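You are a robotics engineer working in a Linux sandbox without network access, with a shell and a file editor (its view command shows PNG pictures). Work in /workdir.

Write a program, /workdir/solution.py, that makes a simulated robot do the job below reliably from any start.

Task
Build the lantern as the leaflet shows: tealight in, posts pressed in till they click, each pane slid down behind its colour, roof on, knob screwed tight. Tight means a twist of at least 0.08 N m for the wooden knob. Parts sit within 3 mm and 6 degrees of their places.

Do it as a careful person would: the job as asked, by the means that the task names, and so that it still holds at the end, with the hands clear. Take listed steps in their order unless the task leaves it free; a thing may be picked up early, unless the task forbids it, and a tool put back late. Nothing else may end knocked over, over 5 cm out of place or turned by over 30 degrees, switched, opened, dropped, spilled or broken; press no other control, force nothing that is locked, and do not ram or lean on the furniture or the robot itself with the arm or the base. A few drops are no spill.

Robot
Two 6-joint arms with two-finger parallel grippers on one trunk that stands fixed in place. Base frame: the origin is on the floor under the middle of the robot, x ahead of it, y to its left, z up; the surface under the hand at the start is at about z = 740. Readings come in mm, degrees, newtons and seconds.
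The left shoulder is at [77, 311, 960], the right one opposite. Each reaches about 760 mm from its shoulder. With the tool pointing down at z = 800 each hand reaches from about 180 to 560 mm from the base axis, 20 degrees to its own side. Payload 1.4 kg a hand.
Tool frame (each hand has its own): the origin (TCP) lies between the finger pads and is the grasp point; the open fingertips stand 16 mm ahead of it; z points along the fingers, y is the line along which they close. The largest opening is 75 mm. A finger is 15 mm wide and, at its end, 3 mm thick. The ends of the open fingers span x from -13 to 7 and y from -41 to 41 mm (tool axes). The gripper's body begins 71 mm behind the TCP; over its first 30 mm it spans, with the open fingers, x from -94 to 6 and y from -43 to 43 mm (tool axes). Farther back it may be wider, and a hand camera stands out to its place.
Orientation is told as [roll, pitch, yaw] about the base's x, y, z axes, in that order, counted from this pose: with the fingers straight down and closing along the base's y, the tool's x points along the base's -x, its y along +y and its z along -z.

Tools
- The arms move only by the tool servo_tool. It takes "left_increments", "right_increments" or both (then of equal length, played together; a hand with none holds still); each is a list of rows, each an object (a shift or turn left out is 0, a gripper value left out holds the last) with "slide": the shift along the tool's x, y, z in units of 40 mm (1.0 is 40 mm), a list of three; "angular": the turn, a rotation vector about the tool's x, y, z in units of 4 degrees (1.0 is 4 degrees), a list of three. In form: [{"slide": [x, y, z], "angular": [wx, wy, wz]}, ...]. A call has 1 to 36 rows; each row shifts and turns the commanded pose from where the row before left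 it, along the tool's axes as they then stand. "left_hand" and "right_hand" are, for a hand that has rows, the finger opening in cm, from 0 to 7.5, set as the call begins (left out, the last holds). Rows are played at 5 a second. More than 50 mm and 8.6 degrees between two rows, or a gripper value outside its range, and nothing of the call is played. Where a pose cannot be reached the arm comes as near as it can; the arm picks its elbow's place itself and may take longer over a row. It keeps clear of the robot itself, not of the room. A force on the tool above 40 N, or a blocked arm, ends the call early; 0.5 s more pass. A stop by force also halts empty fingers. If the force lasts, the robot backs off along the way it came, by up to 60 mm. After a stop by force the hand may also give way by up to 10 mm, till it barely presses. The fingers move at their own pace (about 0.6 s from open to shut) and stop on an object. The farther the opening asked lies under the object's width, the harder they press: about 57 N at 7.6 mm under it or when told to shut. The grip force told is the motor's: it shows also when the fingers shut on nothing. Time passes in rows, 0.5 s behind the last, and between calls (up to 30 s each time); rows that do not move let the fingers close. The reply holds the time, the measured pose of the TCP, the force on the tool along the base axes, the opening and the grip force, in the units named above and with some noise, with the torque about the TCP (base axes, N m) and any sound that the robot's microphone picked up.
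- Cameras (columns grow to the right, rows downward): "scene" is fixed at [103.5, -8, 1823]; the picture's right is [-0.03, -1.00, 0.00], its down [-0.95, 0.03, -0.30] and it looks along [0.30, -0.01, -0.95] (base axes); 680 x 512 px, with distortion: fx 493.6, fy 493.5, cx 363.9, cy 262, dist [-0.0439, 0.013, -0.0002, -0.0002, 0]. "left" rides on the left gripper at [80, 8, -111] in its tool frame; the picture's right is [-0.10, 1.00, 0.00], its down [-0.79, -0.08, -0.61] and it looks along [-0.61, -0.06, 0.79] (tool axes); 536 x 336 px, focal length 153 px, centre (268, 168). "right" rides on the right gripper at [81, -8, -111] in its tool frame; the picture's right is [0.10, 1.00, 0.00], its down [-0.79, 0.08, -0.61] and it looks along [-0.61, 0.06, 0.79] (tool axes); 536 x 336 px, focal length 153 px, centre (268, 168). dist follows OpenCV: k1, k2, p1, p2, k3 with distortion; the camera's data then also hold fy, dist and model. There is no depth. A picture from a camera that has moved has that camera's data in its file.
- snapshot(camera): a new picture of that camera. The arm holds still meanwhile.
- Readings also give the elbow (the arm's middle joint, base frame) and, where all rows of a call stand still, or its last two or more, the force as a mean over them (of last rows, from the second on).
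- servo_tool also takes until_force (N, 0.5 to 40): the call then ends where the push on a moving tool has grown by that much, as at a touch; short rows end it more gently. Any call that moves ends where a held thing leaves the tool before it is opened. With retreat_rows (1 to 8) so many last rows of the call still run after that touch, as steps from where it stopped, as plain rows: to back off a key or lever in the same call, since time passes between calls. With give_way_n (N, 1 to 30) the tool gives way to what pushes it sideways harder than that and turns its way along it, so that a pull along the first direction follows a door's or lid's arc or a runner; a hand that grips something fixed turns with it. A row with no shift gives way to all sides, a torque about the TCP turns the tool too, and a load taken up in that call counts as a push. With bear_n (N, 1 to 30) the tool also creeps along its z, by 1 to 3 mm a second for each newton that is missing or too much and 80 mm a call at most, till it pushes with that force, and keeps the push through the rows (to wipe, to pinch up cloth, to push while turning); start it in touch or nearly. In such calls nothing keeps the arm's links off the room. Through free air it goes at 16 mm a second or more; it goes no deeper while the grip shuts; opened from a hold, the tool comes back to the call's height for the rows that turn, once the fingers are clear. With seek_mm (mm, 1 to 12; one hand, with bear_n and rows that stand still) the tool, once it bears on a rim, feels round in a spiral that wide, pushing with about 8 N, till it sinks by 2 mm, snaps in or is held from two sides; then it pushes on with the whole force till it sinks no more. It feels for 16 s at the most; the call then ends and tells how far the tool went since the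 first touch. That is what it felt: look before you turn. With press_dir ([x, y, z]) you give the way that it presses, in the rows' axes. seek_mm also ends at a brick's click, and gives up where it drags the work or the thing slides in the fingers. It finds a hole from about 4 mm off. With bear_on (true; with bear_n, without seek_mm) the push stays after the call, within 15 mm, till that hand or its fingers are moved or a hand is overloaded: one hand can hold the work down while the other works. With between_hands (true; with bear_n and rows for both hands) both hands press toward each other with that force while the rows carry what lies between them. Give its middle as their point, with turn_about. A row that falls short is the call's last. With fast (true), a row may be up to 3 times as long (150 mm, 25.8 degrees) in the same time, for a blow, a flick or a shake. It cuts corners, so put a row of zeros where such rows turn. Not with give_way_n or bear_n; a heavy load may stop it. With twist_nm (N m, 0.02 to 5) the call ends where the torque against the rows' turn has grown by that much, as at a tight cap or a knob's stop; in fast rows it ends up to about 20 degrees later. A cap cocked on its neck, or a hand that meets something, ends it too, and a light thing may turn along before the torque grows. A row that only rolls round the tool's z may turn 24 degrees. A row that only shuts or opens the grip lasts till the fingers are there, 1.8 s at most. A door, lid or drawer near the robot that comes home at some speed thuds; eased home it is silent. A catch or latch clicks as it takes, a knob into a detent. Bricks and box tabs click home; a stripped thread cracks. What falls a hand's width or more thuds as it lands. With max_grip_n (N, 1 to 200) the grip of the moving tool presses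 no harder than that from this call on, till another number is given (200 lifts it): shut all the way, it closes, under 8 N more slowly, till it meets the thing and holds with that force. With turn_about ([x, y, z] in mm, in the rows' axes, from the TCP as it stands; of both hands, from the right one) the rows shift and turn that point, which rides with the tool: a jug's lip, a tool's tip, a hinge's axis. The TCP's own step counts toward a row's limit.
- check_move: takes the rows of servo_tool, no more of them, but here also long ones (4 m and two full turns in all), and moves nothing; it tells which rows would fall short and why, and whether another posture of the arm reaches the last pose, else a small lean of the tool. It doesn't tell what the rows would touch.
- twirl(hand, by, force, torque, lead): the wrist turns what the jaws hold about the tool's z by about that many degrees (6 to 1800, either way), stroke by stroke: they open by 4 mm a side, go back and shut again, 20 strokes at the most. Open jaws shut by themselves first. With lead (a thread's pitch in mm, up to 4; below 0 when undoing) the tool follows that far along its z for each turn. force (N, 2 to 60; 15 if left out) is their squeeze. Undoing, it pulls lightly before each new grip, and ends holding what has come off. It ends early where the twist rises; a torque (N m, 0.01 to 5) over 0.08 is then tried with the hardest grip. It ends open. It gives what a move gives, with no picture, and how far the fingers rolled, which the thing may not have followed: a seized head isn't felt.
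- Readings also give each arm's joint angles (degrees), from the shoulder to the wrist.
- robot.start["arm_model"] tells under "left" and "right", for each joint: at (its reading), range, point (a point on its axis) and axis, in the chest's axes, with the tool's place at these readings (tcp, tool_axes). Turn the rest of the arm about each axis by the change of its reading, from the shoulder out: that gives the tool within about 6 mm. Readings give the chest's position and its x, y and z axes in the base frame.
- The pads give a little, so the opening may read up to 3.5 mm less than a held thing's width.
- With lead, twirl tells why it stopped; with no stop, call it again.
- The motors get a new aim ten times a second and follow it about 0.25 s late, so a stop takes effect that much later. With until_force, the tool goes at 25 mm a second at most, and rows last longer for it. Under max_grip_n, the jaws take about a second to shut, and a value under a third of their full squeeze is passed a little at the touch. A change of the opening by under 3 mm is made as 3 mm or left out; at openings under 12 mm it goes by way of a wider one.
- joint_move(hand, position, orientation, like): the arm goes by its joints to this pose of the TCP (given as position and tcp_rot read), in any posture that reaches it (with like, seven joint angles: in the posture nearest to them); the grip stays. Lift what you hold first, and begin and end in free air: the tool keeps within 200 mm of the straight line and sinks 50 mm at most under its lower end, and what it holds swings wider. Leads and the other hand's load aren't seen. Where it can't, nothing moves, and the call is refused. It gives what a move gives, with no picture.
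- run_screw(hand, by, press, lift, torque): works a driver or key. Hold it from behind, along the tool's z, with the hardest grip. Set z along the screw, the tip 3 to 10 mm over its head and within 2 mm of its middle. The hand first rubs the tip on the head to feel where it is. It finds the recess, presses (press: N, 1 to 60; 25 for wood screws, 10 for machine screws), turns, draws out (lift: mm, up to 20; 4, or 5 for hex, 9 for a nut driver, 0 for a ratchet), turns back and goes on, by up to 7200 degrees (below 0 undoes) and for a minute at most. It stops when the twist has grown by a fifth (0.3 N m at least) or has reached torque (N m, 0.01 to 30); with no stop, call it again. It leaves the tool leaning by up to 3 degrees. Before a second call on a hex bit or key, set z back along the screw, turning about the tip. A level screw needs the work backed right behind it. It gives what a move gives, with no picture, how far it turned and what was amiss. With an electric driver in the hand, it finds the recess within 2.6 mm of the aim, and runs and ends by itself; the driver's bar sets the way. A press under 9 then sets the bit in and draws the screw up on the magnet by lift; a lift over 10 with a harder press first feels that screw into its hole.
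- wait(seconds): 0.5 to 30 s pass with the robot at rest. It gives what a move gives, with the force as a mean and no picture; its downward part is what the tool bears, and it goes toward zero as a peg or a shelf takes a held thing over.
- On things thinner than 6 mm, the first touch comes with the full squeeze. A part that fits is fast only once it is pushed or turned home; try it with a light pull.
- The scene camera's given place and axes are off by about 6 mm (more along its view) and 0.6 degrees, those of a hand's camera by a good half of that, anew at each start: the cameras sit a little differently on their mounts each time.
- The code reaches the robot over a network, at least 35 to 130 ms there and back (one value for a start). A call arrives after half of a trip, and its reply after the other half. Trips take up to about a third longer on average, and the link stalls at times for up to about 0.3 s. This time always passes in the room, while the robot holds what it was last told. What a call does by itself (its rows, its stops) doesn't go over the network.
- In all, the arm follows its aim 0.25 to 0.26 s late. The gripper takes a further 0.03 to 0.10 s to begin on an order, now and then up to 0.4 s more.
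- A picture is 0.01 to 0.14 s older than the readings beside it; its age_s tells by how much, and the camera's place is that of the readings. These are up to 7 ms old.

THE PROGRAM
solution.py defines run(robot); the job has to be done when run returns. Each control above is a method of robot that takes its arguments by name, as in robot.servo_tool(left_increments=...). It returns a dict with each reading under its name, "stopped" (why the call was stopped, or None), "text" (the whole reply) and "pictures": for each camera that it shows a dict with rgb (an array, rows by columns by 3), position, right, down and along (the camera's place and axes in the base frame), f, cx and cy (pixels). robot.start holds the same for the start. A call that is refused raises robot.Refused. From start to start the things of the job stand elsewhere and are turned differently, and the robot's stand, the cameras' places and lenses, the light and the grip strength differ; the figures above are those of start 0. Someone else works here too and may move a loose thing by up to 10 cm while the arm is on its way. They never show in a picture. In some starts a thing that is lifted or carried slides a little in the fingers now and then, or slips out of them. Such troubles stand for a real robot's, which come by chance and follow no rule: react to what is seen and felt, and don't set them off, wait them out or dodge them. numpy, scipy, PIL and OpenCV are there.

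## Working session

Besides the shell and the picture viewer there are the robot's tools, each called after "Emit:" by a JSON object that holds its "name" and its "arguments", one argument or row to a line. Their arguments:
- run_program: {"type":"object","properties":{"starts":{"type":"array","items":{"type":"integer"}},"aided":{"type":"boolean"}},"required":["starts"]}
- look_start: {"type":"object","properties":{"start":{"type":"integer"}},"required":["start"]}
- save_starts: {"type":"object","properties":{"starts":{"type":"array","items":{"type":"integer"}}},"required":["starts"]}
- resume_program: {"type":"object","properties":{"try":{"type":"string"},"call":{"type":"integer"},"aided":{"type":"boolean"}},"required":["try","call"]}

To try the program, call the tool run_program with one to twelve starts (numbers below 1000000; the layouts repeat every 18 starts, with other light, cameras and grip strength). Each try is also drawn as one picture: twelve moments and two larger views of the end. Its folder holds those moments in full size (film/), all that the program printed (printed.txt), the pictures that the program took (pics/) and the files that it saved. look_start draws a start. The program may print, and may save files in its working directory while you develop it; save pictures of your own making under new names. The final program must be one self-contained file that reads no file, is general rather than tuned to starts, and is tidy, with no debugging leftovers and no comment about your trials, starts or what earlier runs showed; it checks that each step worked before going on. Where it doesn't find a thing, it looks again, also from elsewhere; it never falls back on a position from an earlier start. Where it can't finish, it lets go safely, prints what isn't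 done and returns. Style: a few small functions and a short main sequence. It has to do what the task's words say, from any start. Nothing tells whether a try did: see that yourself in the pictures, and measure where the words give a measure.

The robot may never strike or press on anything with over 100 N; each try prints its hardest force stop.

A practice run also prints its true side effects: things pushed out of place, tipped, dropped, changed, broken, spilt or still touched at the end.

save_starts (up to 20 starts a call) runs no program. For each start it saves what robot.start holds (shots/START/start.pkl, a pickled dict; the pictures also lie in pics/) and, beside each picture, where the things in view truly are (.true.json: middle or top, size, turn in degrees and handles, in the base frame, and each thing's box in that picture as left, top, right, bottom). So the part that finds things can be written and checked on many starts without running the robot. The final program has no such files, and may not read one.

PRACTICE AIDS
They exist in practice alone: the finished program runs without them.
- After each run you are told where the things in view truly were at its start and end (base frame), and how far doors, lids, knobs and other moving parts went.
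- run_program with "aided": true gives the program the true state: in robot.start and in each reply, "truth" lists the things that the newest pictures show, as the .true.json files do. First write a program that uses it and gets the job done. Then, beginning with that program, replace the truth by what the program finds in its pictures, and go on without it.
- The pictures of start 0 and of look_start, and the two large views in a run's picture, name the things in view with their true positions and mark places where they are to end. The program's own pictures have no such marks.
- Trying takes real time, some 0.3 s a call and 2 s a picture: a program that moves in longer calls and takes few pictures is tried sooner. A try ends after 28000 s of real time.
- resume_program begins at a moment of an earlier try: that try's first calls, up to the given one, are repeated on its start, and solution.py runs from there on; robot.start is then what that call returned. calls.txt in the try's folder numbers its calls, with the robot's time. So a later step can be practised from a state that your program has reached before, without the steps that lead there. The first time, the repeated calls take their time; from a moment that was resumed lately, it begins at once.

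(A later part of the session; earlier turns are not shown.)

```bash
cd /workdir/src; cat a_geo.py b_vis.py c_kit.py
```

```text
"""Builds the lantern: tealight in, posts clicked home, panes behind their colours, roof on, knob screwed tight.

The hands' readings are off by millimetres and degrees, so every picture of a hand's camera is matched against a
model of the kit. That tells where the hand truly is, where the parts lie and how they sit in the fingers.
"""
from contextlib import suppress
from dataclasses import dataclass
from functools import lru_cache

import cv2
import numpy as np
from scipy.linalg import block_diag
from scipy.optimize import linear_sum_assignment
from scipy.spatial import ConvexHull
from scipy.spatial.transform import Rotation


class Trouble(Exception):
    """A step did not work out."""


# ------------------------------------------------------------------ geometry (mm, degrees, 4 x 4 poses)

DOWN = np.diag([-1.0, 1.0, -1.0])


def rot(vector):
    return Rotation.from_rotvec(vector, degrees=True).as_matrix()


def pose(R=np.eye(3), p=(0, 0, 0)):
    T = np.eye(4)
    T[:3, :3], T[:3, 3] = R, p
    return T


def shift(x=0, y=0, z=0):
    return pose(p=(x, y, z))


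def spin(degrees):
    return pose(rot([0, 0, degrees]))


def pitch(degrees):
    return pose(rot([0, degrees, 0]))


def nudge(x):
    """The pose for a shift and a rotation vector, or one pose for each row of them."""
    T = np.tile(np.eye(4), x.shape[:-1] + (1, 1))
    T[..., :3, :3], T[..., :3, 3] = rot(x[..., 3:]), x[..., :3]
    return T


def inv(T):
    return pose(T[:3, :3].T, -T[:3, :3].T @ T[:3, 3])


def gap(A, B):
    """Shift and turn from pose A to pose B, along A's axes."""
    D = inv(A) @ B
    return np.r_[D[:3, 3], Rotation.from_matrix(D[:3, :3]).as_rotvec(degrees=True)]


def apply(T, points):
    return np.asarray(points, float) @ T[:3, :3].T + T[:3, 3]


def norm(v):
    return np.linalg.norm(v, axis=-1)


def unit(v):
    return v / (norm(v)[..., None] + 1e-9)


def grid(*axes):
    return np.stack(np.meshgrid(*axes, indexing="ij"), -1).reshape(-1, len(axes)).astype(float)


def variances(*deviations):
    return np.diag(np.square(deviations, dtype=float))


def tool(yaw, lean, p=(0, 0, 0)):
    """Fingers down, leaned forward about the closing line, then turned about the vertical."""
    return pose(rot([0, 0, yaw]) @ rot([0, -lean, 0]) @ DOWN, p)


def box(centre, size):
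    return grid(*[(-.5, .5)] * 3) * size + centre


def lathe(*rings, n=24):
    """Points of a round body, given as (radius, height) pairs."""
    a = np.arange(n) * 2 * np.pi / n
    return np.vstack([np.c_[r * np.cos(a), r * np.sin(a), np.full(n, z)] for r, z in rings])


# ------------------------------------------------------------------ shapes and pictures

# Each material's red, green and blue, and how far its hue and its brightness may stray.
COLOURS = {name: np.array(values) for name, values in dict(
    red=(145, 35, 27, .15, .8), green=(43, 105, 52, .10, .8), blue=(38, 58, 125, .12, .8),
    yellow=(175, 137, 20, .09, .7), slate=(92, 92, 90, .05, .7), inlay=(205, 165, 100, .05, .5),
    wood=(150, 116, 75, .05, .6), walnut=(48, 33, 22, .09, .75), brass=(120, 85, 26, .075, .9),
    copper=(140, 90, 33, .065, .8), wax=(185, 152, 58, .055, .8), finger=(38, 36, 33, .07, .75)).items()}


def edge_samples(hull, step):
    """Along a convex hull's edges: place, step to the next sample and the normals of the two faces."""
    for face, others in enumerate(hull.neighbors):
        for corner, other in enumerate(others):
            n1, n2 = hull.equations[[face, other], :3]
            if face < other and n1 @ n2 < 0.9999:
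                a, b = hull.points[np.delete(hull.simplices[face], corner)]
                n = min(int(np.ceil(norm(b - a) / step - 0.07)), 50)
                yield from (np.concatenate([a + (b - a) * (k + .5) / n, (b - a) / n, n1, n2]) for k in range(n))


class Shape:
    """Convex pieces (points, colour, kind) with samples along their edges.

    A "body" shows its outline and hides what is behind it; a "patch" is flat paint,
    a "line" a thin painted line, and a "block" only hides and stands in the way.
    """

    def __init__(self, *pieces, step=3.0, glare=0.0, plain=False):
        self.solids, drawn, rim = [], [], []
        self.plain = plain      # all of one colour: no edge shows against the shape itself
        self.glare = glare      # a shiny face that is seen more flatly than this only mirrors the room
        for points, colour, kind in pieces:
            solid = kind in ("body", "block")
            hull = ConvexHull(points if solid else np.vstack([points, points + [0, 0, 0.01]]))
            samples = list(edge_samples(hull, step))
            if solid:
                self.solids.append(np.unique(hull.equations.round(4), axis=0))
                rim += [*points, *[s[:3] for s in samples[::2]]]
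            if kind != "block":
                drawn += [np.r_[s, points.mean(0), COLOURS[colour], kind == "line"] for s in samples]
        drawn, self.rim = np.reshape(drawn, (-1, 21)), np.array(rim)
        self.point, self.along, self.n1, self.n2, self.inside = np.split(drawn[:, :15], 5, axis=1)
        self.colour, self.line = drawn[:, 15:20], drawn[:, 20] > 0
        self.middle, self.size = (self.rim.max(0) + self.rim.min(0)) / 2, np.ptp(self.rim, axis=0)

    def hides(self, eye, points):
        """Which points lie behind this shape, seen from the eye (all in the shape's frame)."""
        hidden, end = np.zeros(len(points), bool), 1 - 3 / norm(points - eye)
        for planes in self.solids:
            rate = (points - eye) @ planes[:, :3].T + 1e-9
            t = -(planes[:, :3] @ eye + planes[:, 3] + 0.05) / rate
            hidden |= np.where(rate < 0, t, 0).max(1).clip(0) < np.minimum(np.where(rate > 0, t, 1).min(1), end)
        return hidden

    def distance(self, points, far=60.0):
        """About how near the nearest of the points comes; below 0 it is inside."""
        points = points[(np.abs(points - self.middle) < self.size / 2 + far).all(1)]
        if not len(points):
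            return far
        return min((points @ planes[:, :3].T + planes[:, 3]).max(1).min() for planes in self.solids)


def clearance(a, A, b, B):
    """The gap between shape a at pose A and shape b at pose B."""
    return min(b.distance(apply(inv(B) @ A, a.rim)), a.distance(apply(inv(A) @ B, b.rim)))


def likeness(rgb, colour):
    """1 where a pixel has this material's hue, in light or shade; towards 0 elsewhere."""
    total, wanted = rgb.sum(-1) + 15, colour[..., :3].sum(-1) + 15
    hue = norm((rgb + 5) / total[..., None] - (colour[..., :3] + 5) / wanted[..., None])
    return 1 / (1 + (hue / colour[..., 3]) ** 4 + (np.log(total / wanted) / colour[..., 4]) ** 4)


class View:
    """One picture of a hand's camera: "read" is the camera's pose as told, T its true pose in the kit's frame."""

    def __init__(self, picture, gain=1.0):
        self.rgb = (picture["rgb"] * gain).astype(np.float32)
        self.light = ((self.rgb / 255 + 0.055) / 1.055) ** 2.4
        self.f, self.centre = picture["f"], np.array([picture["cx"], picture["cy"]]) - 0.5
        axes = np.array([picture["right"], picture["down"], picture["along"]]).T
        self.read = pose(Rotation.from_matrix(axes).as_matrix(), picture["position"])
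        self.T, self.blockers, self.maps = self.read, [], {}

    def pixels(self, points):
        return points[..., :2] / np.maximum(points[..., 2:], 1.0) * self.f + self.centre

    def sample(self, image, uv):
        flat = uv.reshape(-1, uv.shape[-2], 2).astype(np.float32)
        out = cv2.remap(image, flat[..., 0], flat[..., 1], cv2.INTER_LINEAR, borderMode=cv2.BORDER_REPLICATE)
        return out.reshape(uv.shape[:-1] + image.shape[2:])

    def like(self, colour):
        """The picture's likeness to a material, a little blurred."""
        if tuple(colour) not in self.maps:
            self.maps[tuple(colour)] = cv2.GaussianBlur(likeness(self.rgb, colour).astype(np.float32), (0, 0), 1)
        return self.maps[tuple(colour)]

    def shows(self, points, but=None):
        """Which points (camera frame) are in the picture and not behind a known thing."""
        uv = self.pixels(points)
        seen = (points[:, 2] > 20) & (uv > 3).all(1) & (uv < np.array(self.rgb.shape[1::-1]) - 4).all(1)
        for owner, shape, T in self.blockers:
            if owner is not but and seen.any():
                back = inv(T)
                seen[seen] = ~shape.hides(back[:3, 3], apply(back, points[seen]))
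        return seen

    def outline(self, shape, T, owner):
        """The shape's visible outline samples at pose T (camera frame): index, inward normal, weight."""
        eye = inv(T)[:3, 3]
        ray = unit(shape.point - eye)
        index = np.flatnonzero(((ray * shape.n1).sum(1) + shape.glare) * ((ray * shape.n2).sum(1) + shape.glare) < 0)
        index = index[self.shows(apply(T, shape.point[index]), owner) & ~shape.hides(eye, shape.point[index])]
        if shape.plain:
            across = unit(np.cross(ray[index], shape.along[index]))
            across *= np.sign((across * (shape.point - shape.inside)[index]).sum(1))[:, None]
            index = index[~shape.hides(eye, eye + 3 * (shape.point[index] + across - eye))]
        point, along = apply(T, shape.point[index]), shape.along[index] @ T[:3, :3].T
        step = self.pixels(point + along / 2) - self.pixels(point - along / 2)
        normal = unit(step[:, ::-1] * [1, -1])
        inward = self.pixels(point + unit(apply(T, shape.inside[index]) - point)) - self.pixels(point)
        return index, normal * np.sign((normal * inward).sum(1))[:, None], np.minimum(norm(step) / 3, 1)

    def edges(self, uv, normal, colour, line, reach):
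        """How far along each normal the piece's edge lies, and how clearly it shows (0 to 1)."""
        s = np.arange(-reach - 2.5, reach + 2.51, 0.5)
        at = uv[:, None] + s[:, None] * normal[:, None]
        light, like = self.sample(self.light, at), likeness(self.sample(self.rgb, at), colour[:, None])
        level = light[:, 4:-4]
        step = norm(light[:, 6:-2] - light[:, 2:-6])
        ridge = (level - (light[:, 7:-1] + light[:, 1:-7]) / 2).sum(2)
        size = np.where(line[:, None], ridge, step)
        fits = np.where(line[:, None], 1, like[:, 8:] * (1 - 0.8 * like[:, :-8]))
        score = (fits * np.clip(size / (norm(level) + 0.01), 0, 0.5) * np.exp(-.5 * (s[4:-4] / reach) ** 2))[:, 1:-1]
        score *= (size[:, 1:-1] >= size[:, :-2]) & (size[:, 1:-1] >= size[:, 2:])
        k, i = score.argmax(1) + 1, np.arange(len(uv))
        a, b, c = size[i, k - 1], size[i, k], size[i, k + 1]
        offset = s[k + 4] + 0.25 * np.clip((a - c) / np.minimum(a - 2 * b + c, -1e-9), -1, 1)
        return offset, np.clip((score.max(1) - 0.03) / 0.15, 0, 1)


def fit(terms, prior, x, reaches=(4, 3, 2, 1.5, 1.5)):
    """Move parameters x until the outlines lie on the pictures' edges.

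    terms(x) lists (view, shape, pose in the camera, owner); prior is the covariance of x.
    One more parameter lets all outlines swell or shrink a little, as blur and shine make them do.
    Returns x, its covariance and the share of the outline that was found.
    """
    known, x = np.linalg.inv(block_diag(prior, 0.3 ** 2)), np.r_[x, 0]
    for reach in reaches:
        moved = [terms(x[:-1] + 0.01 * e) for e in np.eye(len(prior))]
        rows = [np.zeros((0, len(x) + 3))]
        for n, (view, shape, T, owner) in enumerate(terms(x[:-1])):
            index, normal, weight = view.outline(shape, T, owner)
            if len(index):
                point = shape.point[index]
                uv = view.pixels(apply(T, point))
                offset, clear = view.edges(uv, normal, shape.colour[index], shape.line[index], reach)
                slope = [((view.pixels(apply(m[n][2], point)) - uv) * normal).sum(1) / 0.01 for m in moved]
                filled = ~shape.line[index]
                rows.append(np.c_[offset - x[-1] * filled, clear, weight, np.array(slope).T, filled])
        rows = np.vstack(rows)
        (offset, clear, weight), J, dx = rows[:, :3].T, rows[:, 3:], np.zeros(len(x))
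        for scale in (2, 1.5, 1, 1, 1, 1):
            w = clear * weight / (1 + ((offset - J @ dx) / (scale * reach / 4.5)) ** 2) / 0.5 ** 2
            information = J.T @ (J * w[:, None]) + known
            dx = np.linalg.solve(information, J.T @ (w * offset) - known @ x)
        x = x + dx
    found = weight * np.minimum(1.3 * clear, 1) * (np.abs(offset - J @ dx) < 0.8)
    return x[:-1], np.linalg.inv(information)[:-1, :-1], found.sum() / (weight.sum() + 3)


def search(view, shape, T, candidates, owner):
    """How well each candidate pose (camera frame, turned much like T) has the shape's colours inside its outline."""
    index, normal, weight = view.outline(shape, T, owner)
    keep = np.flatnonzero(~shape.line[index])
    keep = keep[::1 + len(keep) // 150]
    index, normal, weight = index[keep], normal[keep], weight[keep]
    uv = view.pixels(shape.point[index] @ candidates[:, :3, :3].transpose(0, 2, 1) + candidates[:, None, :3, 3])
    score = np.zeros(len(candidates))
    for colour in np.unique(shape.colour[index], axis=0):
        own = (shape.colour[index] == colour).all(1)
        inside, outside = (view.sample(view.like(colour), uv[:, own] + side * normal[own]) for side in (2, -2))
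        score += (inside - outside).clip(0) @ weight[own]
    return score / (weight.sum() + 3)


# ------------------------------------------------------------------ the kit and the hand
# The kit's frame stays with the board. Its origin is the middle of the lantern base's top as first seen;
# z is up and x points away from the robot.

TABLE_HEIGHT = 740.0                # about, in the robot's frame
BOARD_TOP, TABLE_TOP = -20.0, -29.0
SOCKET = 44.15                      # the posts stand at +-SOCKET in x and y
BAR = 57.3                          # the middle of a colour bar
PANE_COLOURS = ("red", "green", "blue", "yellow")
POST_RACK = [(68.0, 135.0 + 60 * k) for k in range(4)]
PANE_RACK = [(55.2, -160.0), (55.2, -270.0), (-45.0, -165.0), (-45.0, -275.0)]

BOARD = Shape((box([0, 0.5, -24.5], [209.7, 800, 9]), "wood", "body"),
              (box([68.2, 226, -13.9], [35.7, 221, 12.2]), "walnut", "body"),
              *[(box([x, y, -12.2], [19.6, 79.5, 15.6]), "walnut", "body") for x, y in PANE_RACK])
# What the hands keep off: the table, the leaflet behind the board and the room beyond the board's left end.
SURROUNDINGS = Shape((box([0, 0, TABLE_TOP - 30], [1400, 1800, 60]), None, "block"),
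                     (np.vstack([box([255, 40, TABLE_TOP], [250, 420, 0]), box([340, 40, 240], [80, 420, 0])]), None, "block"),
                     (box([-50, 650, 0], [360, 290, 80]), None, "block"))
TRUNK = Shape((box([0, 0, 1000], [220, 800, 800]), None, "block"))     # in the robot's frame


def base_shape(sides):
    """The slate base; sides names its colour bars counter-clockwise from +x."""
    pieces = [(box([0, 0, -10], [136, 136, 20]), "slate", "body"), (lathe((22.8, 0.2), n=48), "inlay", "line")]
    for k, colour in enumerate(sides):
        pieces += [(apply(spin(90 * k), box([BAR, 0, 0.2], [16, 60, 0])), colour, "patch"),
                   (apply(spin(90 * k), box([SOCKET, SOCKET, 0.2], [14, 14, 0])), "inlay", "line")]
    return Shape(*pieces)


def ground(points):
    """The height of the base, the board or the table under these points."""
    off = np.abs(points[..., :2])
    return np.select([(off < 68).all(-1), (off < BOARD.size[:2] / 2).all(-1)], [0, BOARD_TOP], TABLE_TOP)


@dataclass
class Kind:
    """How one kind of part looks and is handled; poses are in the part's frame, with z along its axis."""
    shape: Shape
    colour: str
    symmetry: float     # it looks the same after this turn about its axis
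    rests: list         # the attitudes in which it may be found
    grips: list         # the tool's poses for holding it, the better ones first
    width: float        # the fingers' opening as they hold it
    opening: float      # and as they come and go
    squeeze: float      # N
    entry: float        # this high above its place it first meets it
    tilt: float = 2.0   # how far it may lean at rest


def turned(step, end, attitude=np.eye(4)):
    return [spin(a) @ attitude for a in np.arange(0, end, step)]


TEALIGHT = Kind(
    Shape((lathe((19.5, 0), (19.5, 14.9)), "wax", "block"), (lathe((19.3, 15), n=32), "wax", "patch")), "wax", 20,
    [np.eye(4)], [tool(0, 25, (-5, 0, 23)), tool(0, 12, (-2, 0, 23)), tool(0, 35, (-7, 0, 22.4))],
    width=38, opening=62, squeeze=15, entry=5, tilt=12)
POST = Kind(
    Shape((box([0, 0, 50], [16, 16, 100]), "brass", "body"), (box([0, 0, -4], [10, 10, 8]), "brass", "block")), "brass", 90,
    turned(15, 360, pitch(90)), [tool(0, lean, (-2, 0, 88)) for lean in (50, 40, 60)],
    width=15.3, opening=40, squeeze=200, entry=9)
PANES = {colour: Kind(
    Shape((box([0, 0, 49], [3, 78, 98]), colour, "body"), glare=0.12), colour, 180,
    turned(15, 360, pitch(90)), [tool(90, lean, (0, max(lean - 50, 0) * 0.8, 89)) for lean in (50, 42, 57, 35, 63)],
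    width=2.1, opening=24, squeeze=200, entry=100) for colour in PANE_COLOURS}
ROOF = Kind(
    Shape((np.vstack([box([0, 0, 3.5], [114, 114, 7]), box([0, 0, 29], [34, 34, 0])]), "copper", "body"),
          (lathe((15, 29), (15, 47)), "copper", "body"), (lathe((2.5, 47), (2.5, 57), n=8), "copper", "block"), glare=0.28),
    "copper", 90,
    turned(10, 90), [spin(yaw) @ tool(0, 50, (-4, 0, 44)) for yaw in (0, 20, -20, 45)],
    width=28.6, opening=55, squeeze=200, entry=6)
KNOB = Kind(
    Shape((lathe((13, 0), (13, 14)), "walnut", "body"),
          (lathe(*[(13 * np.cos(a), 21 + 13 * np.sin(a)) for a in np.radians(np.arange(-30, 90, 15))]), "walnut", "body"),
          plain=True),
    "walnut", 15, [np.eye(4)] + turned(15, 360, pitch(90)),
    [tool(0, 40, (-3, 0, 19.5)), tool(0, 60, (-6, 0, 14)), tool(0, 75, (-6, 0, 12)), tool(0, 88, (-6, 0, 11)),
     tool(0, 90, (-6, 0, 19)) @ spin(180), tool(0, 88, (-12, 0, 13)), tool(0, 90, (-12, 0, 17)) @ spin(180)],
    width=25, opening=39, squeeze=30, entry=3)

# A finger's cross-sections: z, front x, back x, inner y and outer y (beyond half the opening).
FINGER = np.array([[15.5, 5.1, -5.3, 0.1, 3.1], [5, 5.5, -14.8, 0.1, 4.4], [-6, 5.9, -23.7, 0.3, 5.7],
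                   [-23, 7.1, -38.1, 1.2, 10.2], [-40, 7, -52.1, 2, 17.9], [-60, 8, -72, 2.5, 24.5],
                   [-71, 8, -92, 2.5, 25]])


def finger_pieces(opening, kind, grow=0.0, sections=FINGER):
    pieces = []
    for side in (1, -1):
        cuts = [[[x + dx, side * (opening / 2 + y + dy), z + grow] for x, dx, y, dy in (
            (front, grow, inner, -grow), (front, grow, outer, grow), (back, -grow, inner, -grow), (back, -grow, inner, grow + .5))]
            for z, front, back, inner, outer in sections]
        pieces += [(np.array(a + b), "finger", kind) for a, b in zip(cuts, cuts[1:])]
    return pieces


@lru_cache(None)
def hand_shape(opening, camera_side=0):
    """The hand as it hides things from its own camera or, with that camera and its stalk, as it takes up room."""
    body = [box([-44, 0, -86], [104, 100, 42]), box([-45, 0, -180], [76, 76, 160])]
    if camera_side:
        camera = np.array([86.7, 8.7 * camera_side, -119.7])
        body += [apply(pitch(-37.7), box(0, 28)) + camera, np.vstack([box(camera, 14), box([-20, 0, -130], 14)])]
    return Shape(*finger_pieces(opening, "block", 0 if camera_side else 1.5), *[(b, None, "block") for b in body], step=5)
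```

```bash
cd /workdir/src; cat d_arm.py e_find.py
```

```text
# ------------------------------------------------------------------ the arms

DETOURS = [(0, 0, 40), (0, 0, 80), (-50, 0, 40), (-50, 0, 100), (0, 50, 50), (-110, 0, 50), (-40, -50, 50), (0, 0, 140)]


class Kinematics:
    JOINTS = [0, 1, 3, 4, 5, 6]

    def __init__(self, start, side):
        model, chest = start["arm_model"][side], np.array(start["chest position"])
        self.at, self.range, self.point, self.axis = (np.array(model[k], float)[self.JOINTS]
                                                      for k in ("at", "range", "point", "axis"))
        self.point, self.axis = self.point + chest, unit(self.axis)
        self.range[2, 0] = 20       # the arm never straightens its elbow more than this
        self.easy = self.range + [12, -12]
        self.home = pose(Rotation.from_matrix(np.array(model["tool_axes"]).T).as_matrix(), chest + model["tcp"])

    def forward(self, q):
        """The tool's pose, and how it shifts and turns along its own axes for a degree of each joint."""
        T, points, axes = np.eye(4), [], []
        for point, axis, R in zip(self.point, self.axis, rot(self.axis * (q - self.at)[:, None])):
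            points.append(apply(T, point))
            axes.append(T[:3, :3] @ axis)
            T = T @ pose(R, point - R @ point)
        T = T @ self.home
        shifts = np.radians(np.cross(axes, T[:3, 3] - np.array(points)))
        return T, np.hstack([shifts @ T[:3, :3], np.array(axes) @ T[:3, :3]]).T

    def solve(self, goal, q):
        """Joint angles for a pose and the degrees left to the nearest limit (below 0: out of reach)."""
        scale = np.array([1, 1, 1, 4, 4, 4.0])
        for _ in range(20):
            T, J = self.forward(q)
            error, J = gap(T, goal) * scale, J * scale[:, None]
            if norm(error) < 0.1:
                return q, min((q - self.range[:, 0]).min(), (self.range[:, 1] - q).min())
            step = np.linalg.solve(J.T @ J + 0.05 * np.eye(6), J.T @ error)
            q = np.clip(q + step * min(1, 30 / np.abs(step).max()), *self.range.T)
        return q, -norm(error)


class Drift:
    """Learns how the true tool pose differs from its reading: joint offsets, a misplaced kit and a smooth rest."""

    def __init__(self):
        self.seen = []

    @staticmethod
    def causes(T, J):
        R, kit = T[:3, :3], np.zeros((6, 6))
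        kit[:3, :3], kit[3:, 3:] = R.T, R.T
        kit[:3, 3:] = R.T @ np.radians(np.cross(np.eye(3), T[:3, 3])).T
        return np.hstack([J * [1, 1, 1.2, 2, 2, 3], kit * [12, 12, 5, .3, .3, 3], np.diag([1.5, 1.5, 1.5, .5, .5, .5])])

    @staticmethod
    def covariance(q1, causes1, q2, causes2):
        near = np.exp(-.5 * (norm(q1[:, None] - q2) / 30) ** 2)
        return causes1 @ causes2.T + np.kron(near, variances(1, 1, 1, .2, .2, .2))

    def add(self, q, causes, error, spread):
        self.seen = self.seen[:4] + self.seen[4:][-45:] + [(q, causes, error, spread)]
        q, causes, error, spread = zip(*self.seen)
        self.q, self.all_causes = np.array(q), np.vstack(causes)
        play = np.r_[np.full(len(q) - 1, 0.4), 0.15] ** 2
        noise = block_diag(*spread) + np.kron(np.diag(play), variances(1, 1, 1, .25, .25, .25))
        self.inverse = np.linalg.inv(self.covariance(self.q, self.all_causes, self.q, self.all_causes) + noise)
        self.weights = self.inverse @ np.concatenate(error)

    def predict(self, q, causes):
        own = self.covariance(q[None], causes, q[None], causes)
        if not self.seen:
            return np.zeros(6), own
        cross = self.covariance(q[None], causes, self.q, self.all_causes)
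        return cross @ self.weights, own - cross @ self.inverse @ cross.T


class Arm:
    """One arm and its camera. Poses given to it are true poses in the kit's frame."""

    def __init__(self, robot, side, bench):
        self.robot, self.side, self.bench = robot, side, bench
        self.sign = 1 if side == "left" else -1
        self.kin, self.drift = Kinematics(robot.start, side), Drift()
        self.clicked = False
        self.note(robot.start)
        self.command, self.opening, self.gains = self.reading, 75, []
        self.mount = self.given_mount = inv(self.reading) @ View(robot.start["pictures"][side]).read

    def note(self, reply):
        turn = Rotation.from_euler("xyz", reply[self.side + "_tcp_rot"], degrees=True).as_matrix()
        self.reading = pose(turn @ DOWN, reply[self.side + "_position"])
        self.q = np.array(reply[self.side + "_joint angles"])[Kinematics.JOINTS]
        self.width, self.reply = reply[self.side + "_grip_width"], reply
        self.clicked |= "snap" in reply.get("text", "")

    def estimate(self, reading, q):
        """The reading in the kit's frame, what may set the tool off it, and by how much (mean and covariance)."""
        T = inv(self.bench.frame) @ reading
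        causes = Drift.causes(T, self.kin.forward(q)[1])
        return (T, causes) + self.drift.predict(q, causes)

    def truly(self, reading, q):
        T, _, error, _ = self.estimate(reading, q)
        return T @ nudge(error)

    @property
    def T(self):
        return self.truly(self.reading, self.q)

    @property
    def lag(self):
        """How far the tool stays above its aim: friction, and whatever it bears on."""
        return self.reading[2, 3] - self.command[2, 3]

    @property
    def other(self):
        return self.bench.right if self is self.bench.left else self.bench.left

    @property
    def load(self):
        return next((part for part in self.bench.parts if part.carrier is self), None)

    def aim(self, goal):
        """The reading at which the tool truly is at the goal, its joint angles and their margin."""
        reading, q = self.bench.frame @ goal, self.kin.at
        for _ in range(3):
            q, margin = self.kin.solve(reading, q)
            if margin < -60:
                break
            reading = self.bench.frame @ goal @ inv(nudge(self.estimate(reading, q)[2]))
        return reading, q, margin

    def room(self, T, opening, but=None, load=None):
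        """How far the hand at pose T, and its load, stay from everything else."""
        own = [(hand_shape(round(opening), self.sign), T)] + ([(load.shape, T @ load.local)] if load else [])
        things = [(SURROUNDINGS, np.eye(4)), (TRUNK, inv(self.bench.frame))]
        things += [(p.shape, p.T) for p in self.bench.known() if p not in (but, load)]
        other = hand_shape(round(self.other.width), -self.sign), self.other.T
        return min(min(clearance(*mine, *other) - 25, *[clearance(*mine, *thing) for thing in things]) for mine in own)

    def effort(self, goals, opening, but=None, slack=0):
        """How awkward these poses are, from want of room or of reach; infinite where they cannot be had."""
        room = margin = 30
        for goal in goals:
            room = min(room, self.room(goal, opening, but) + slack)
            margin = min(margin, self.aim(goal)[2] + slack) if room > -1 else 0
            if margin < 2:
                return np.inf
        return 6 * np.exp(-room / 2.5) + 15 / margin

    def play(self, waypoints, step=30.0, turn=7.0, rest=0, **options):
        """Run the commanded pose through the waypoints (readings) in straight pieces."""
        path = [self.command]
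        for goal in waypoints:
            start, d = path[-1], gap(path[-1], goal)
            n = int(np.ceil(max(norm(d[:3]) / step, norm(d[3:]) / turn, 1e-3)))
            path += [start @ nudge(d * (k + 1) / n) for k in range(n)]
        path += [path[-1]] * rest
        options[self.side + "_hand"] = self.opening / 10
        for k in range(0, len(path) - 1, 36):
            part = path[k:k + 37]
            rows = [{"slide": (d[:3] / 40).tolist(), "angular": (d[3:] / 4).tolist()} for d in map(gap, part, part[1:])]
            reply = self.robot.servo_tool(**{self.side + "_increments": rows}, **options)
            self.note(reply)
            self.other.note(reply)
            short = "out of reach" in reply["text"]
            self.command = self.reading if short or reply["stopped"] else part[-1]
            if short or reply["stopped"] and "twist_nm" not in options:
                raise Trouble(f"the {self.side} arm " + ("cannot reach its aim" if short else "met something"))

    def line(self, *goals, **options):
        self.play([self.aim(goal)[0] for goal in goals], **options)

    def swing(self, q):
        """Go by the joints, so that every pose on the way is within reach."""
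        steps = np.linspace(self.q, q, int(np.abs(q - self.q).max() / 6) + 2)[1:]
        self.play([self.kin.forward(s)[0] for s in steps], step=45, turn=8.4)

    def scout(self, stops):
        """Along a way through these joint angles: the stretch, the pose and the share of the wanted room that it lacks."""
        stretch, steps = zip(*[(k + 1, q) for k, (a, b) in enumerate(zip(stops, stops[1:]))
                               for q in np.linspace(a, b, int(np.abs(b - a).max() / 3) + 2)])
        path = np.array([self.truly(self.kin.forward(q)[0], q) for q in steps])
        room = np.array([self.room(T, max(self.opening, self.width), load=self.load) for T in path])
        wanted = np.minimum(*[room[k] - 2 + 0.2 * norm(path[:, :3, 3] - path[k, :3, 3]) for k in (0, -1)]).clip(max=20)
        return stops, stretch, path, ((wanted - room) / wanted.clip(5)).clip(0)

    def travel(self, goal):
        """Go to the goal directly or, where things stand in the way, over and round them."""
        _, end, margin = self.aim(goal)
        stops, stretch, path, lack = self.scout([self.q, end])
        for _ in range(3):
            ways, k = [(stops, stretch, path, lack)], lack.argmax()
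            for x, y, z in DETOURS:
                if ways[-1][-1].max() > 0.1:
                    via = np.clip(self.aim(shift(x, y * self.sign, z) @ path[k])[1], *self.kin.easy.T)
                    ways.append(self.scout(stops[:stretch[k]] + [via] + stops[stretch[k]:]))
            stops, stretch, path, lack = min(ways, key=lambda way: norm(way[-1].clip(0.1) - 0.1))
        if margin < 0 or lack.max() > 0.6:
            raise Trouble(f"the {self.side} arm finds no free way")
        for q in stops[1:]:
            self.swing(q)

    def settle(self, goal, within=0.7):
        """Trim the command until friction no longer keeps the tool off the goal."""
        for _ in range(3):
            error = gap(self.T, goal)
            if norm(error[:3]) > within or norm(error[3:]) > within:
                self.play([self.command @ nudge(0.7 * error)])

    def fingers(self, opening, **options):
        self.opening = opening
        self.play([], rest=5, **options)

    def snapshot(self):
        view = View(self.robot.snapshot(camera=self.side)["pictures"][self.side], np.median(self.gains or [1], axis=0))
        self.reading = view.read @ inv(self.given_mount)
        return view

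    def find_fingers(self, views):
        """The camera sits a little off its given place: measure by how much from the fingers' outline."""
        fingers, given = Shape(*finger_pieces(self.width, "body", sections=FINGER[:5]), step=2), inv(self.given_mount)
        tries = grid(*[np.arange(-8, 8.1, 1.6)] * 2, np.arange(-18, 18.1, 3), [0], [0], [0])
        x = tries[sum(search(view, fingers, given, nudge(tries) @ given, self) for view in views).argmax(), :3]
        x, _, found = fit(lambda x: [(view, fingers, shift(*x) @ given, self) for view in views], variances(3, 3, 6), x)
        self.mount = self.given_mount @ shift(*-x)
        return found > 0.25

    def furnish(self, view, camera):
        """Give a picture its camera's pose, and tell it what may hide things in it."""
        view.T, hands = camera, {self: inv(self.mount), self.other: inv(camera) @ self.other.T}
        view.blockers = [(arm, hand_shape(round(arm.width)), T) for arm, T in hands.items()]
        view.blockers += [(p, p.shape, hands[p.carrier] @ p.local if p.carrier in hands else inv(camera) @ p.T)
                          for p in self.bench.known()]

    def locate(self, view):
        """Find where the camera and the lantern's base stand from the kit's edges, and learn from it."""
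        T, causes, error, spread = self.estimate(self.reading, self.q)
        board, base, x = self.bench.board, self.bench.base, np.zeros(9)
        prior = block_diag(4 * spread + variances(1, 1, 1, .3, .3, .3), base.spread)

        def camera(x):
            return T @ nudge(error + x[:6]) @ self.mount

        def base_pose(x):
            return base.T @ shift(x[6], x[7]) @ spin(x[8])

        def terms(x):
            return [(view, BOARD, inv(camera(x)), board), (view, base.shape, inv(camera(x)) @ base_pose(x), base)]

        self.furnish(view, camera(x))
        if np.trace(spread[3:, 3:]) > 1:
            turns = nudge(grid([0], [0], [0], *[np.arange(-7, 7.1)] * 2, np.arange(-6, 6.1, 2)))
            best = turns[sum(search(view, shape, P, turns @ P, owner) for _, shape, P, owner in terms(x)).argmax()]
            x[:6] = gap(T, camera(x) @ inv(best) @ inv(self.mount)) - error
            x = fit(terms, prior, x, (7, 6, 5, 4))[0]
            self.furnish(view, camera(x))
        x, spread, view.found = fit(terms, prior, x)
        if view.found > 0.35:
            self.drift.add(self.q, causes, error + x[:6], spread[:6, :6])
            base.local, base.spread = base_pose(x), spread[6:, 6:] + variances(.3, .3, .2)
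        self.furnish(view, self.T @ self.mount)
        return view

    def balance(self, view):
        """The board's wood tells this camera's colour cast and brightness."""
        wood = apply(inv(view.T), grid(np.arange(-90, 91, 15), np.arange(-390, 391, 15), [BOARD_TOP]))
        wood = view.pixels(wood[view.shows(wood)])
        if len(wood) > 60 and view.found > 0.35:
            gain = COLOURS["wood"][:3] / np.median(view.sample(view.rgb, wood), 0)
            self.gains.append(gain * np.median(self.gains or [1], axis=0))

    def look(self):
        view = self.locate(self.snapshot())
        self.balance(view)
        return view


class Part:
    """A thing that rides with its carrier (the base or a hand) or stands by itself; its pose is None till it is found."""

    def __init__(self, name, shape, T=None, kind=None, home=None):
        self.name, self.shape, self.kind, self.home = name, shape, kind, home
        self.carrier, self.local, self.spread = None, T, variances(1, 1, 1, 1, 1, 1)
        self.source = self.grip = None      # where and how it was last taken

    @property
    def T(self):
        return self.carrier.T @ self.local if self.carrier else self.local

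    @property
    def is_pane(self):
        return self.kind.colour in PANE_COLOURS

    def put(self, T, carrier=None):
        self.carrier, self.local = carrier, inv(carrier.T) @ T if carrier else T


class Bench:
    """The two arms and what is known of the kit."""

    def __init__(self, robot):
        self.frame, self.parts = np.eye(4), []
        self.board, self.base = Part("board", BOARD, np.eye(4)), None
        self.left, self.right = Arm(robot, "left", self), Arm(robot, "right", self)

    def known(self):
        return [part for part in [self.board, self.base] + self.parts if part.local is not None]


# ------------------------------------------------------------------ finding things

SURE = 0.4      # a thing is there when this share of its outline shows
DRAWS = np.random.default_rng(0).normal(size=(800, 6)) * np.linspace(0, 2, 800)[:, None]


def base_in(view):
    """The base's frame and its bar colours, from four patches that lie round a square of the right size."""
    spots = []
    for colour in PANE_COLOURS:
        _, _, stats, middles = cv2.connectedComponentsWithStats((view.like(COLOURS[colour]) > 0.3).astype(np.uint8))
        middles = middles[1:][stats[1:, cv2.CC_STAT_AREA] >= 8][:20]
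        rays = np.c_[(middles - view.centre) / view.f, np.ones(len(middles))] @ view.read[:3, :3].T
        spots.append(view.read[:3, 3] + rays * (TABLE_HEIGHT - TABLE_TOP - view.read[2, 3]) / np.minimum(rays[:, 2:], -1e-3))
    if min(map(len, spots)) == 0:
        return None
    picks = grid(*[range(len(s)) for s in spots]).astype(int)
    points = np.stack([s[picks[:, k]] for k, s in enumerate(spots)], 1)
    spokes = (points - points.mean(1, keepdims=True)) @ [1, 1j, 0]
    yaw = np.angle((spokes ** 4).sum(1)) / 4
    side = np.round((np.angle(spokes) - yaw[:, None]) / (np.pi / 2)).astype(int) % 4
    error = np.abs(spokes - BAR * np.exp(1j * (yaw[:, None] + side * np.pi / 2))).max(1)
    error[(np.sort(side) != np.arange(4)).any(1)] = np.inf
    k = error.argmin()
    if error[k] > 14:
        return None
    return shift(*points[k].mean(0)) @ spin(np.degrees(yaw[k])), [PANE_COLOURS[i] for i in np.argsort(side[k])]


def match(views, part, T, spread, frame=None):
    """The pose near T in which the part fits the pictures best: (share of its outline found, pose, covariance).

    Shifts and turns count along the axes of the frame, by default level ones through the part's middle.
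    """
    frame = shift(*apply(T, part.shape.middle)) if frame is None else frame
    tries = DRAWS @ np.linalg.cholesky(spread).T

    def moved(x):
        return frame @ nudge(x) @ inv(frame) @ T

    def terms(x):
        return [(view, part.shape, inv(view.T) @ moved(x), part) for view in views]

    score = sum(search(view, part.shape, P, inv(view.T) @ moved(tries), part) for view, _, P, _ in terms(tries[0]))
    near, best = (fit(terms, spread, tries[k]) for k in (0, score.argmax()))
    x, spread, found = best if best[2] > near[2] + 0.05 else near
    return found, moved(x), spread


def recheck(views, part, T, narrow, wide, frame=None):
    """Like match, but stay close to T unless the pictures clearly show the part elsewhere."""
    kept, moved = (match(views, part, T, spread, frame) for spread in (narrow, wide))
    return moved if moved[0] > kept[0] + 0.1 else kept


def resting(part, attitude, place):
    """The part's pose when it lies in this attitude with its middle over the place."""
    x, y, _ = place - apply(attitude, part.shape.middle)
    return shift(x, y, ground(place) - apply(attitude, part.shape.rim)[:, 2].min()) @ attitude


def spot(view, part, likely):
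    """Search a whole picture for a loose part: patches of its colour first, then its outline in every attitude."""
    xs, ys, size = np.arange(-220, 141, 5), np.arange(-600, 601, 5), np.median(part.shape.size)
    places = grid(xs, ys, [0])
    places[:, 2] = ground(places) + 12
    points = apply(inv(view.T), places)
    like = view.sample(view.like(COLOURS[part.kind.colour]), view.pixels(points))
    like *= view.shows(points, part) & (norm(points) < 400)
    narrow, wide = (cv2.GaussianBlur(like.reshape(len(xs), -1), (0, 0), size / k).ravel() for k in (20, 6))
    patches, guesses = narrow - wide, []
    offsets = nudge(grid(*[np.linspace(-1, 1, 13) * (10 + size / 6)] * 2, *[[0]] * 4))
    for _ in range(5):
        place = places[patches.argmax()]
        patches[norm(places - place) < size] = -1
        for attitude in part.kind.rests:
            tries = offsets @ resting(part, attitude, place)
            score = search(view, part.shape, inv(view.T) @ tries[len(tries) // 2], inv(view.T) @ tries, part)
            guesses.append((score.max(), tries[score.argmax()]))
    guesses.sort(key=lambda guess: -guess[0])
    spread = variances(4, 4, 2, part.kind.tilt, part.kind.tilt, 6)
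    found, T, spread = max([match([view], part, T, spread) for T in likely + [T for _, T in guesses[:6]]], key=lambda m: m[0])
    if found > SURE:
        part.put(T)
        part.spread = spread
    return found > SURE


def edge_on(camera, part):
    """A pane that is seen from its edge tells next to nothing of where it is."""
    return part.is_pane and abs(unit(apply(inv(part.T), camera[:3, 3]) - part.shape.middle)[0]) < 0.24


def confirm(view, part):
    """May a part still be about where it was? If so, take over what the picture adds."""
    if edge_on(view.T, part):
        return True
    spread = part.spread + variances(1, 1, .7, .5, .5, .5)
    found, T, spread = recheck([view], part, part.T, spread, 16 * spread)
    if found > SURE:
        part.put(T, part.carrier)
        part.spread = spread
    return found > SURE


def look_at(arm, part, point, distance, yaw):
    """Take a picture that shows the point clear of the fingers, from about this distance and direction."""
    choices = []
    for turn, lean in grid(np.arange(-90, 91, 30), (10, 25, 40, 55)):
        camera = tool(turn, lean) @ arm.mount
        goal = tool(turn, lean, point - apply(camera, unit(np.array([0, -0.3, 1])) * distance))
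        flat = part.local is not None and edge_on(goal @ arm.mount, part)
        choices.append((arm.effort([goal], arm.width) + abs(turn - yaw) / 60 + lean / 30 + 9 * flat, goal))
    arm.travel(min(choices, key=lambda choice: choice[0])[1])
    return arm.look()


def find(arm, part):
    """Look for a part from one place after another, and then once more from close by."""
    likely = [T for T in (part.T, part.source) if T is not None]
    places = [apply(T, part.shape.middle) for T in likely]
    places += [np.array([x, y * arm.sign, BOARD_TOP]) for x, y in ((10, 340), (0, 440), (-20, 220), (-100, 330), (0, 40))]
    for k, place in enumerate(places * 2):
        part.put(None)
        yaw = 0 if k < len(places) else -45 * arm.sign
        if spot(look_at(arm, part, place, 270, yaw), part, likely):
            if spot(look_at(arm, part, apply(part.T, part.shape.middle), 140 + part.shape.size.max() / 2, yaw), part, [part.T]):
                return
    part.put(None)
    raise Trouble(f"the {part.name} is nowhere to be seen")


def survey(bench):
    """Find the base, get to know the hands' cameras and see which pane stands in which rack."""
    arms, views = (bench.right, bench.left), {}
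    for k, (yaw, x, y) in enumerate(((-30, 380, 220), (-10, 400, 130), (-40, 340, 150), (0, 330, 200), (-20, 430, 170))):
        for arm in arms:
            arm.swing(arm.aim(tool(yaw * arm.sign, 25, (x, y * arm.sign, 950)))[1])
            views.setdefault(arm, [View(arm.robot.start["pictures"][arm.side])]).append(arm.snapshot())
        seen = [base for arm in arms for view in views[arm][1:] if (base := base_in(view))]
        if k > 0 and seen and all([arm.find_fingers(views[arm]) for arm in arms]):
            break
    if not seen:
        raise Trouble("the lantern's base is nowhere to be seen")
    bench.frame, sides = seen[-1]
    bench.base = Part("base", base_shape(sides), np.eye(4))
    bench.base.spread = variances(1, 1, 1)

    corners = [(1, -1), (1, 1), (-1, -1), (-1, 1)]
    posts = [Part("post", POST.shape, shift(x, y, -8), POST, shift(i * SOCKET, j * SOCKET, -1))
             for (x, y), (i, j) in zip(POST_RACK, corners)]
    slots = [shift(x, y, BOARD_TOP) @ pitch(2.7) for x, y in PANE_RACK]
    panes = [Part(colour + " pane", PANES[colour].shape, slot, PANES[colour], spin(90 * k) @ shift(SOCKET))
             for k, (colour, slot) in enumerate(zip(sides, slots))]
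    bench.parts = [Part("tealight", TEALIGHT.shape, None, TEALIGHT, shift(z=-5)), *posts, *panes,
                   Part("roof", ROOF.shape, None, ROOF, shift(z=94)), Part("knob", KNOB.shape, None, KNOB, shift(z=141))]

    for arm in arms[::-1]:
        views = []
        for yaw, lean, x, y, z in ((-25, 10, -100, 150, 220), (-50, 35, -40, 140, 170), (10, 30, -70, 200, 190)):
            arm.swing(arm.aim(tool(yaw * arm.sign, lean, (x, y * arm.sign, z)))[1])
            views.append(arm.look())
        if not arm.drift.seen:
            raise Trouble("the board cannot be made out")
    scores = [[sum(search(view, pane.shape, inv(view.T) @ owner.T, inv(view.T) @ owner.T[None], owner)[0] for view in views)
               for owner in panes] for pane in panes]
    for pane, k in zip(panes, linear_sum_assignment(scores, maximize=True)[1]):
        pane.put(slots[k])
```

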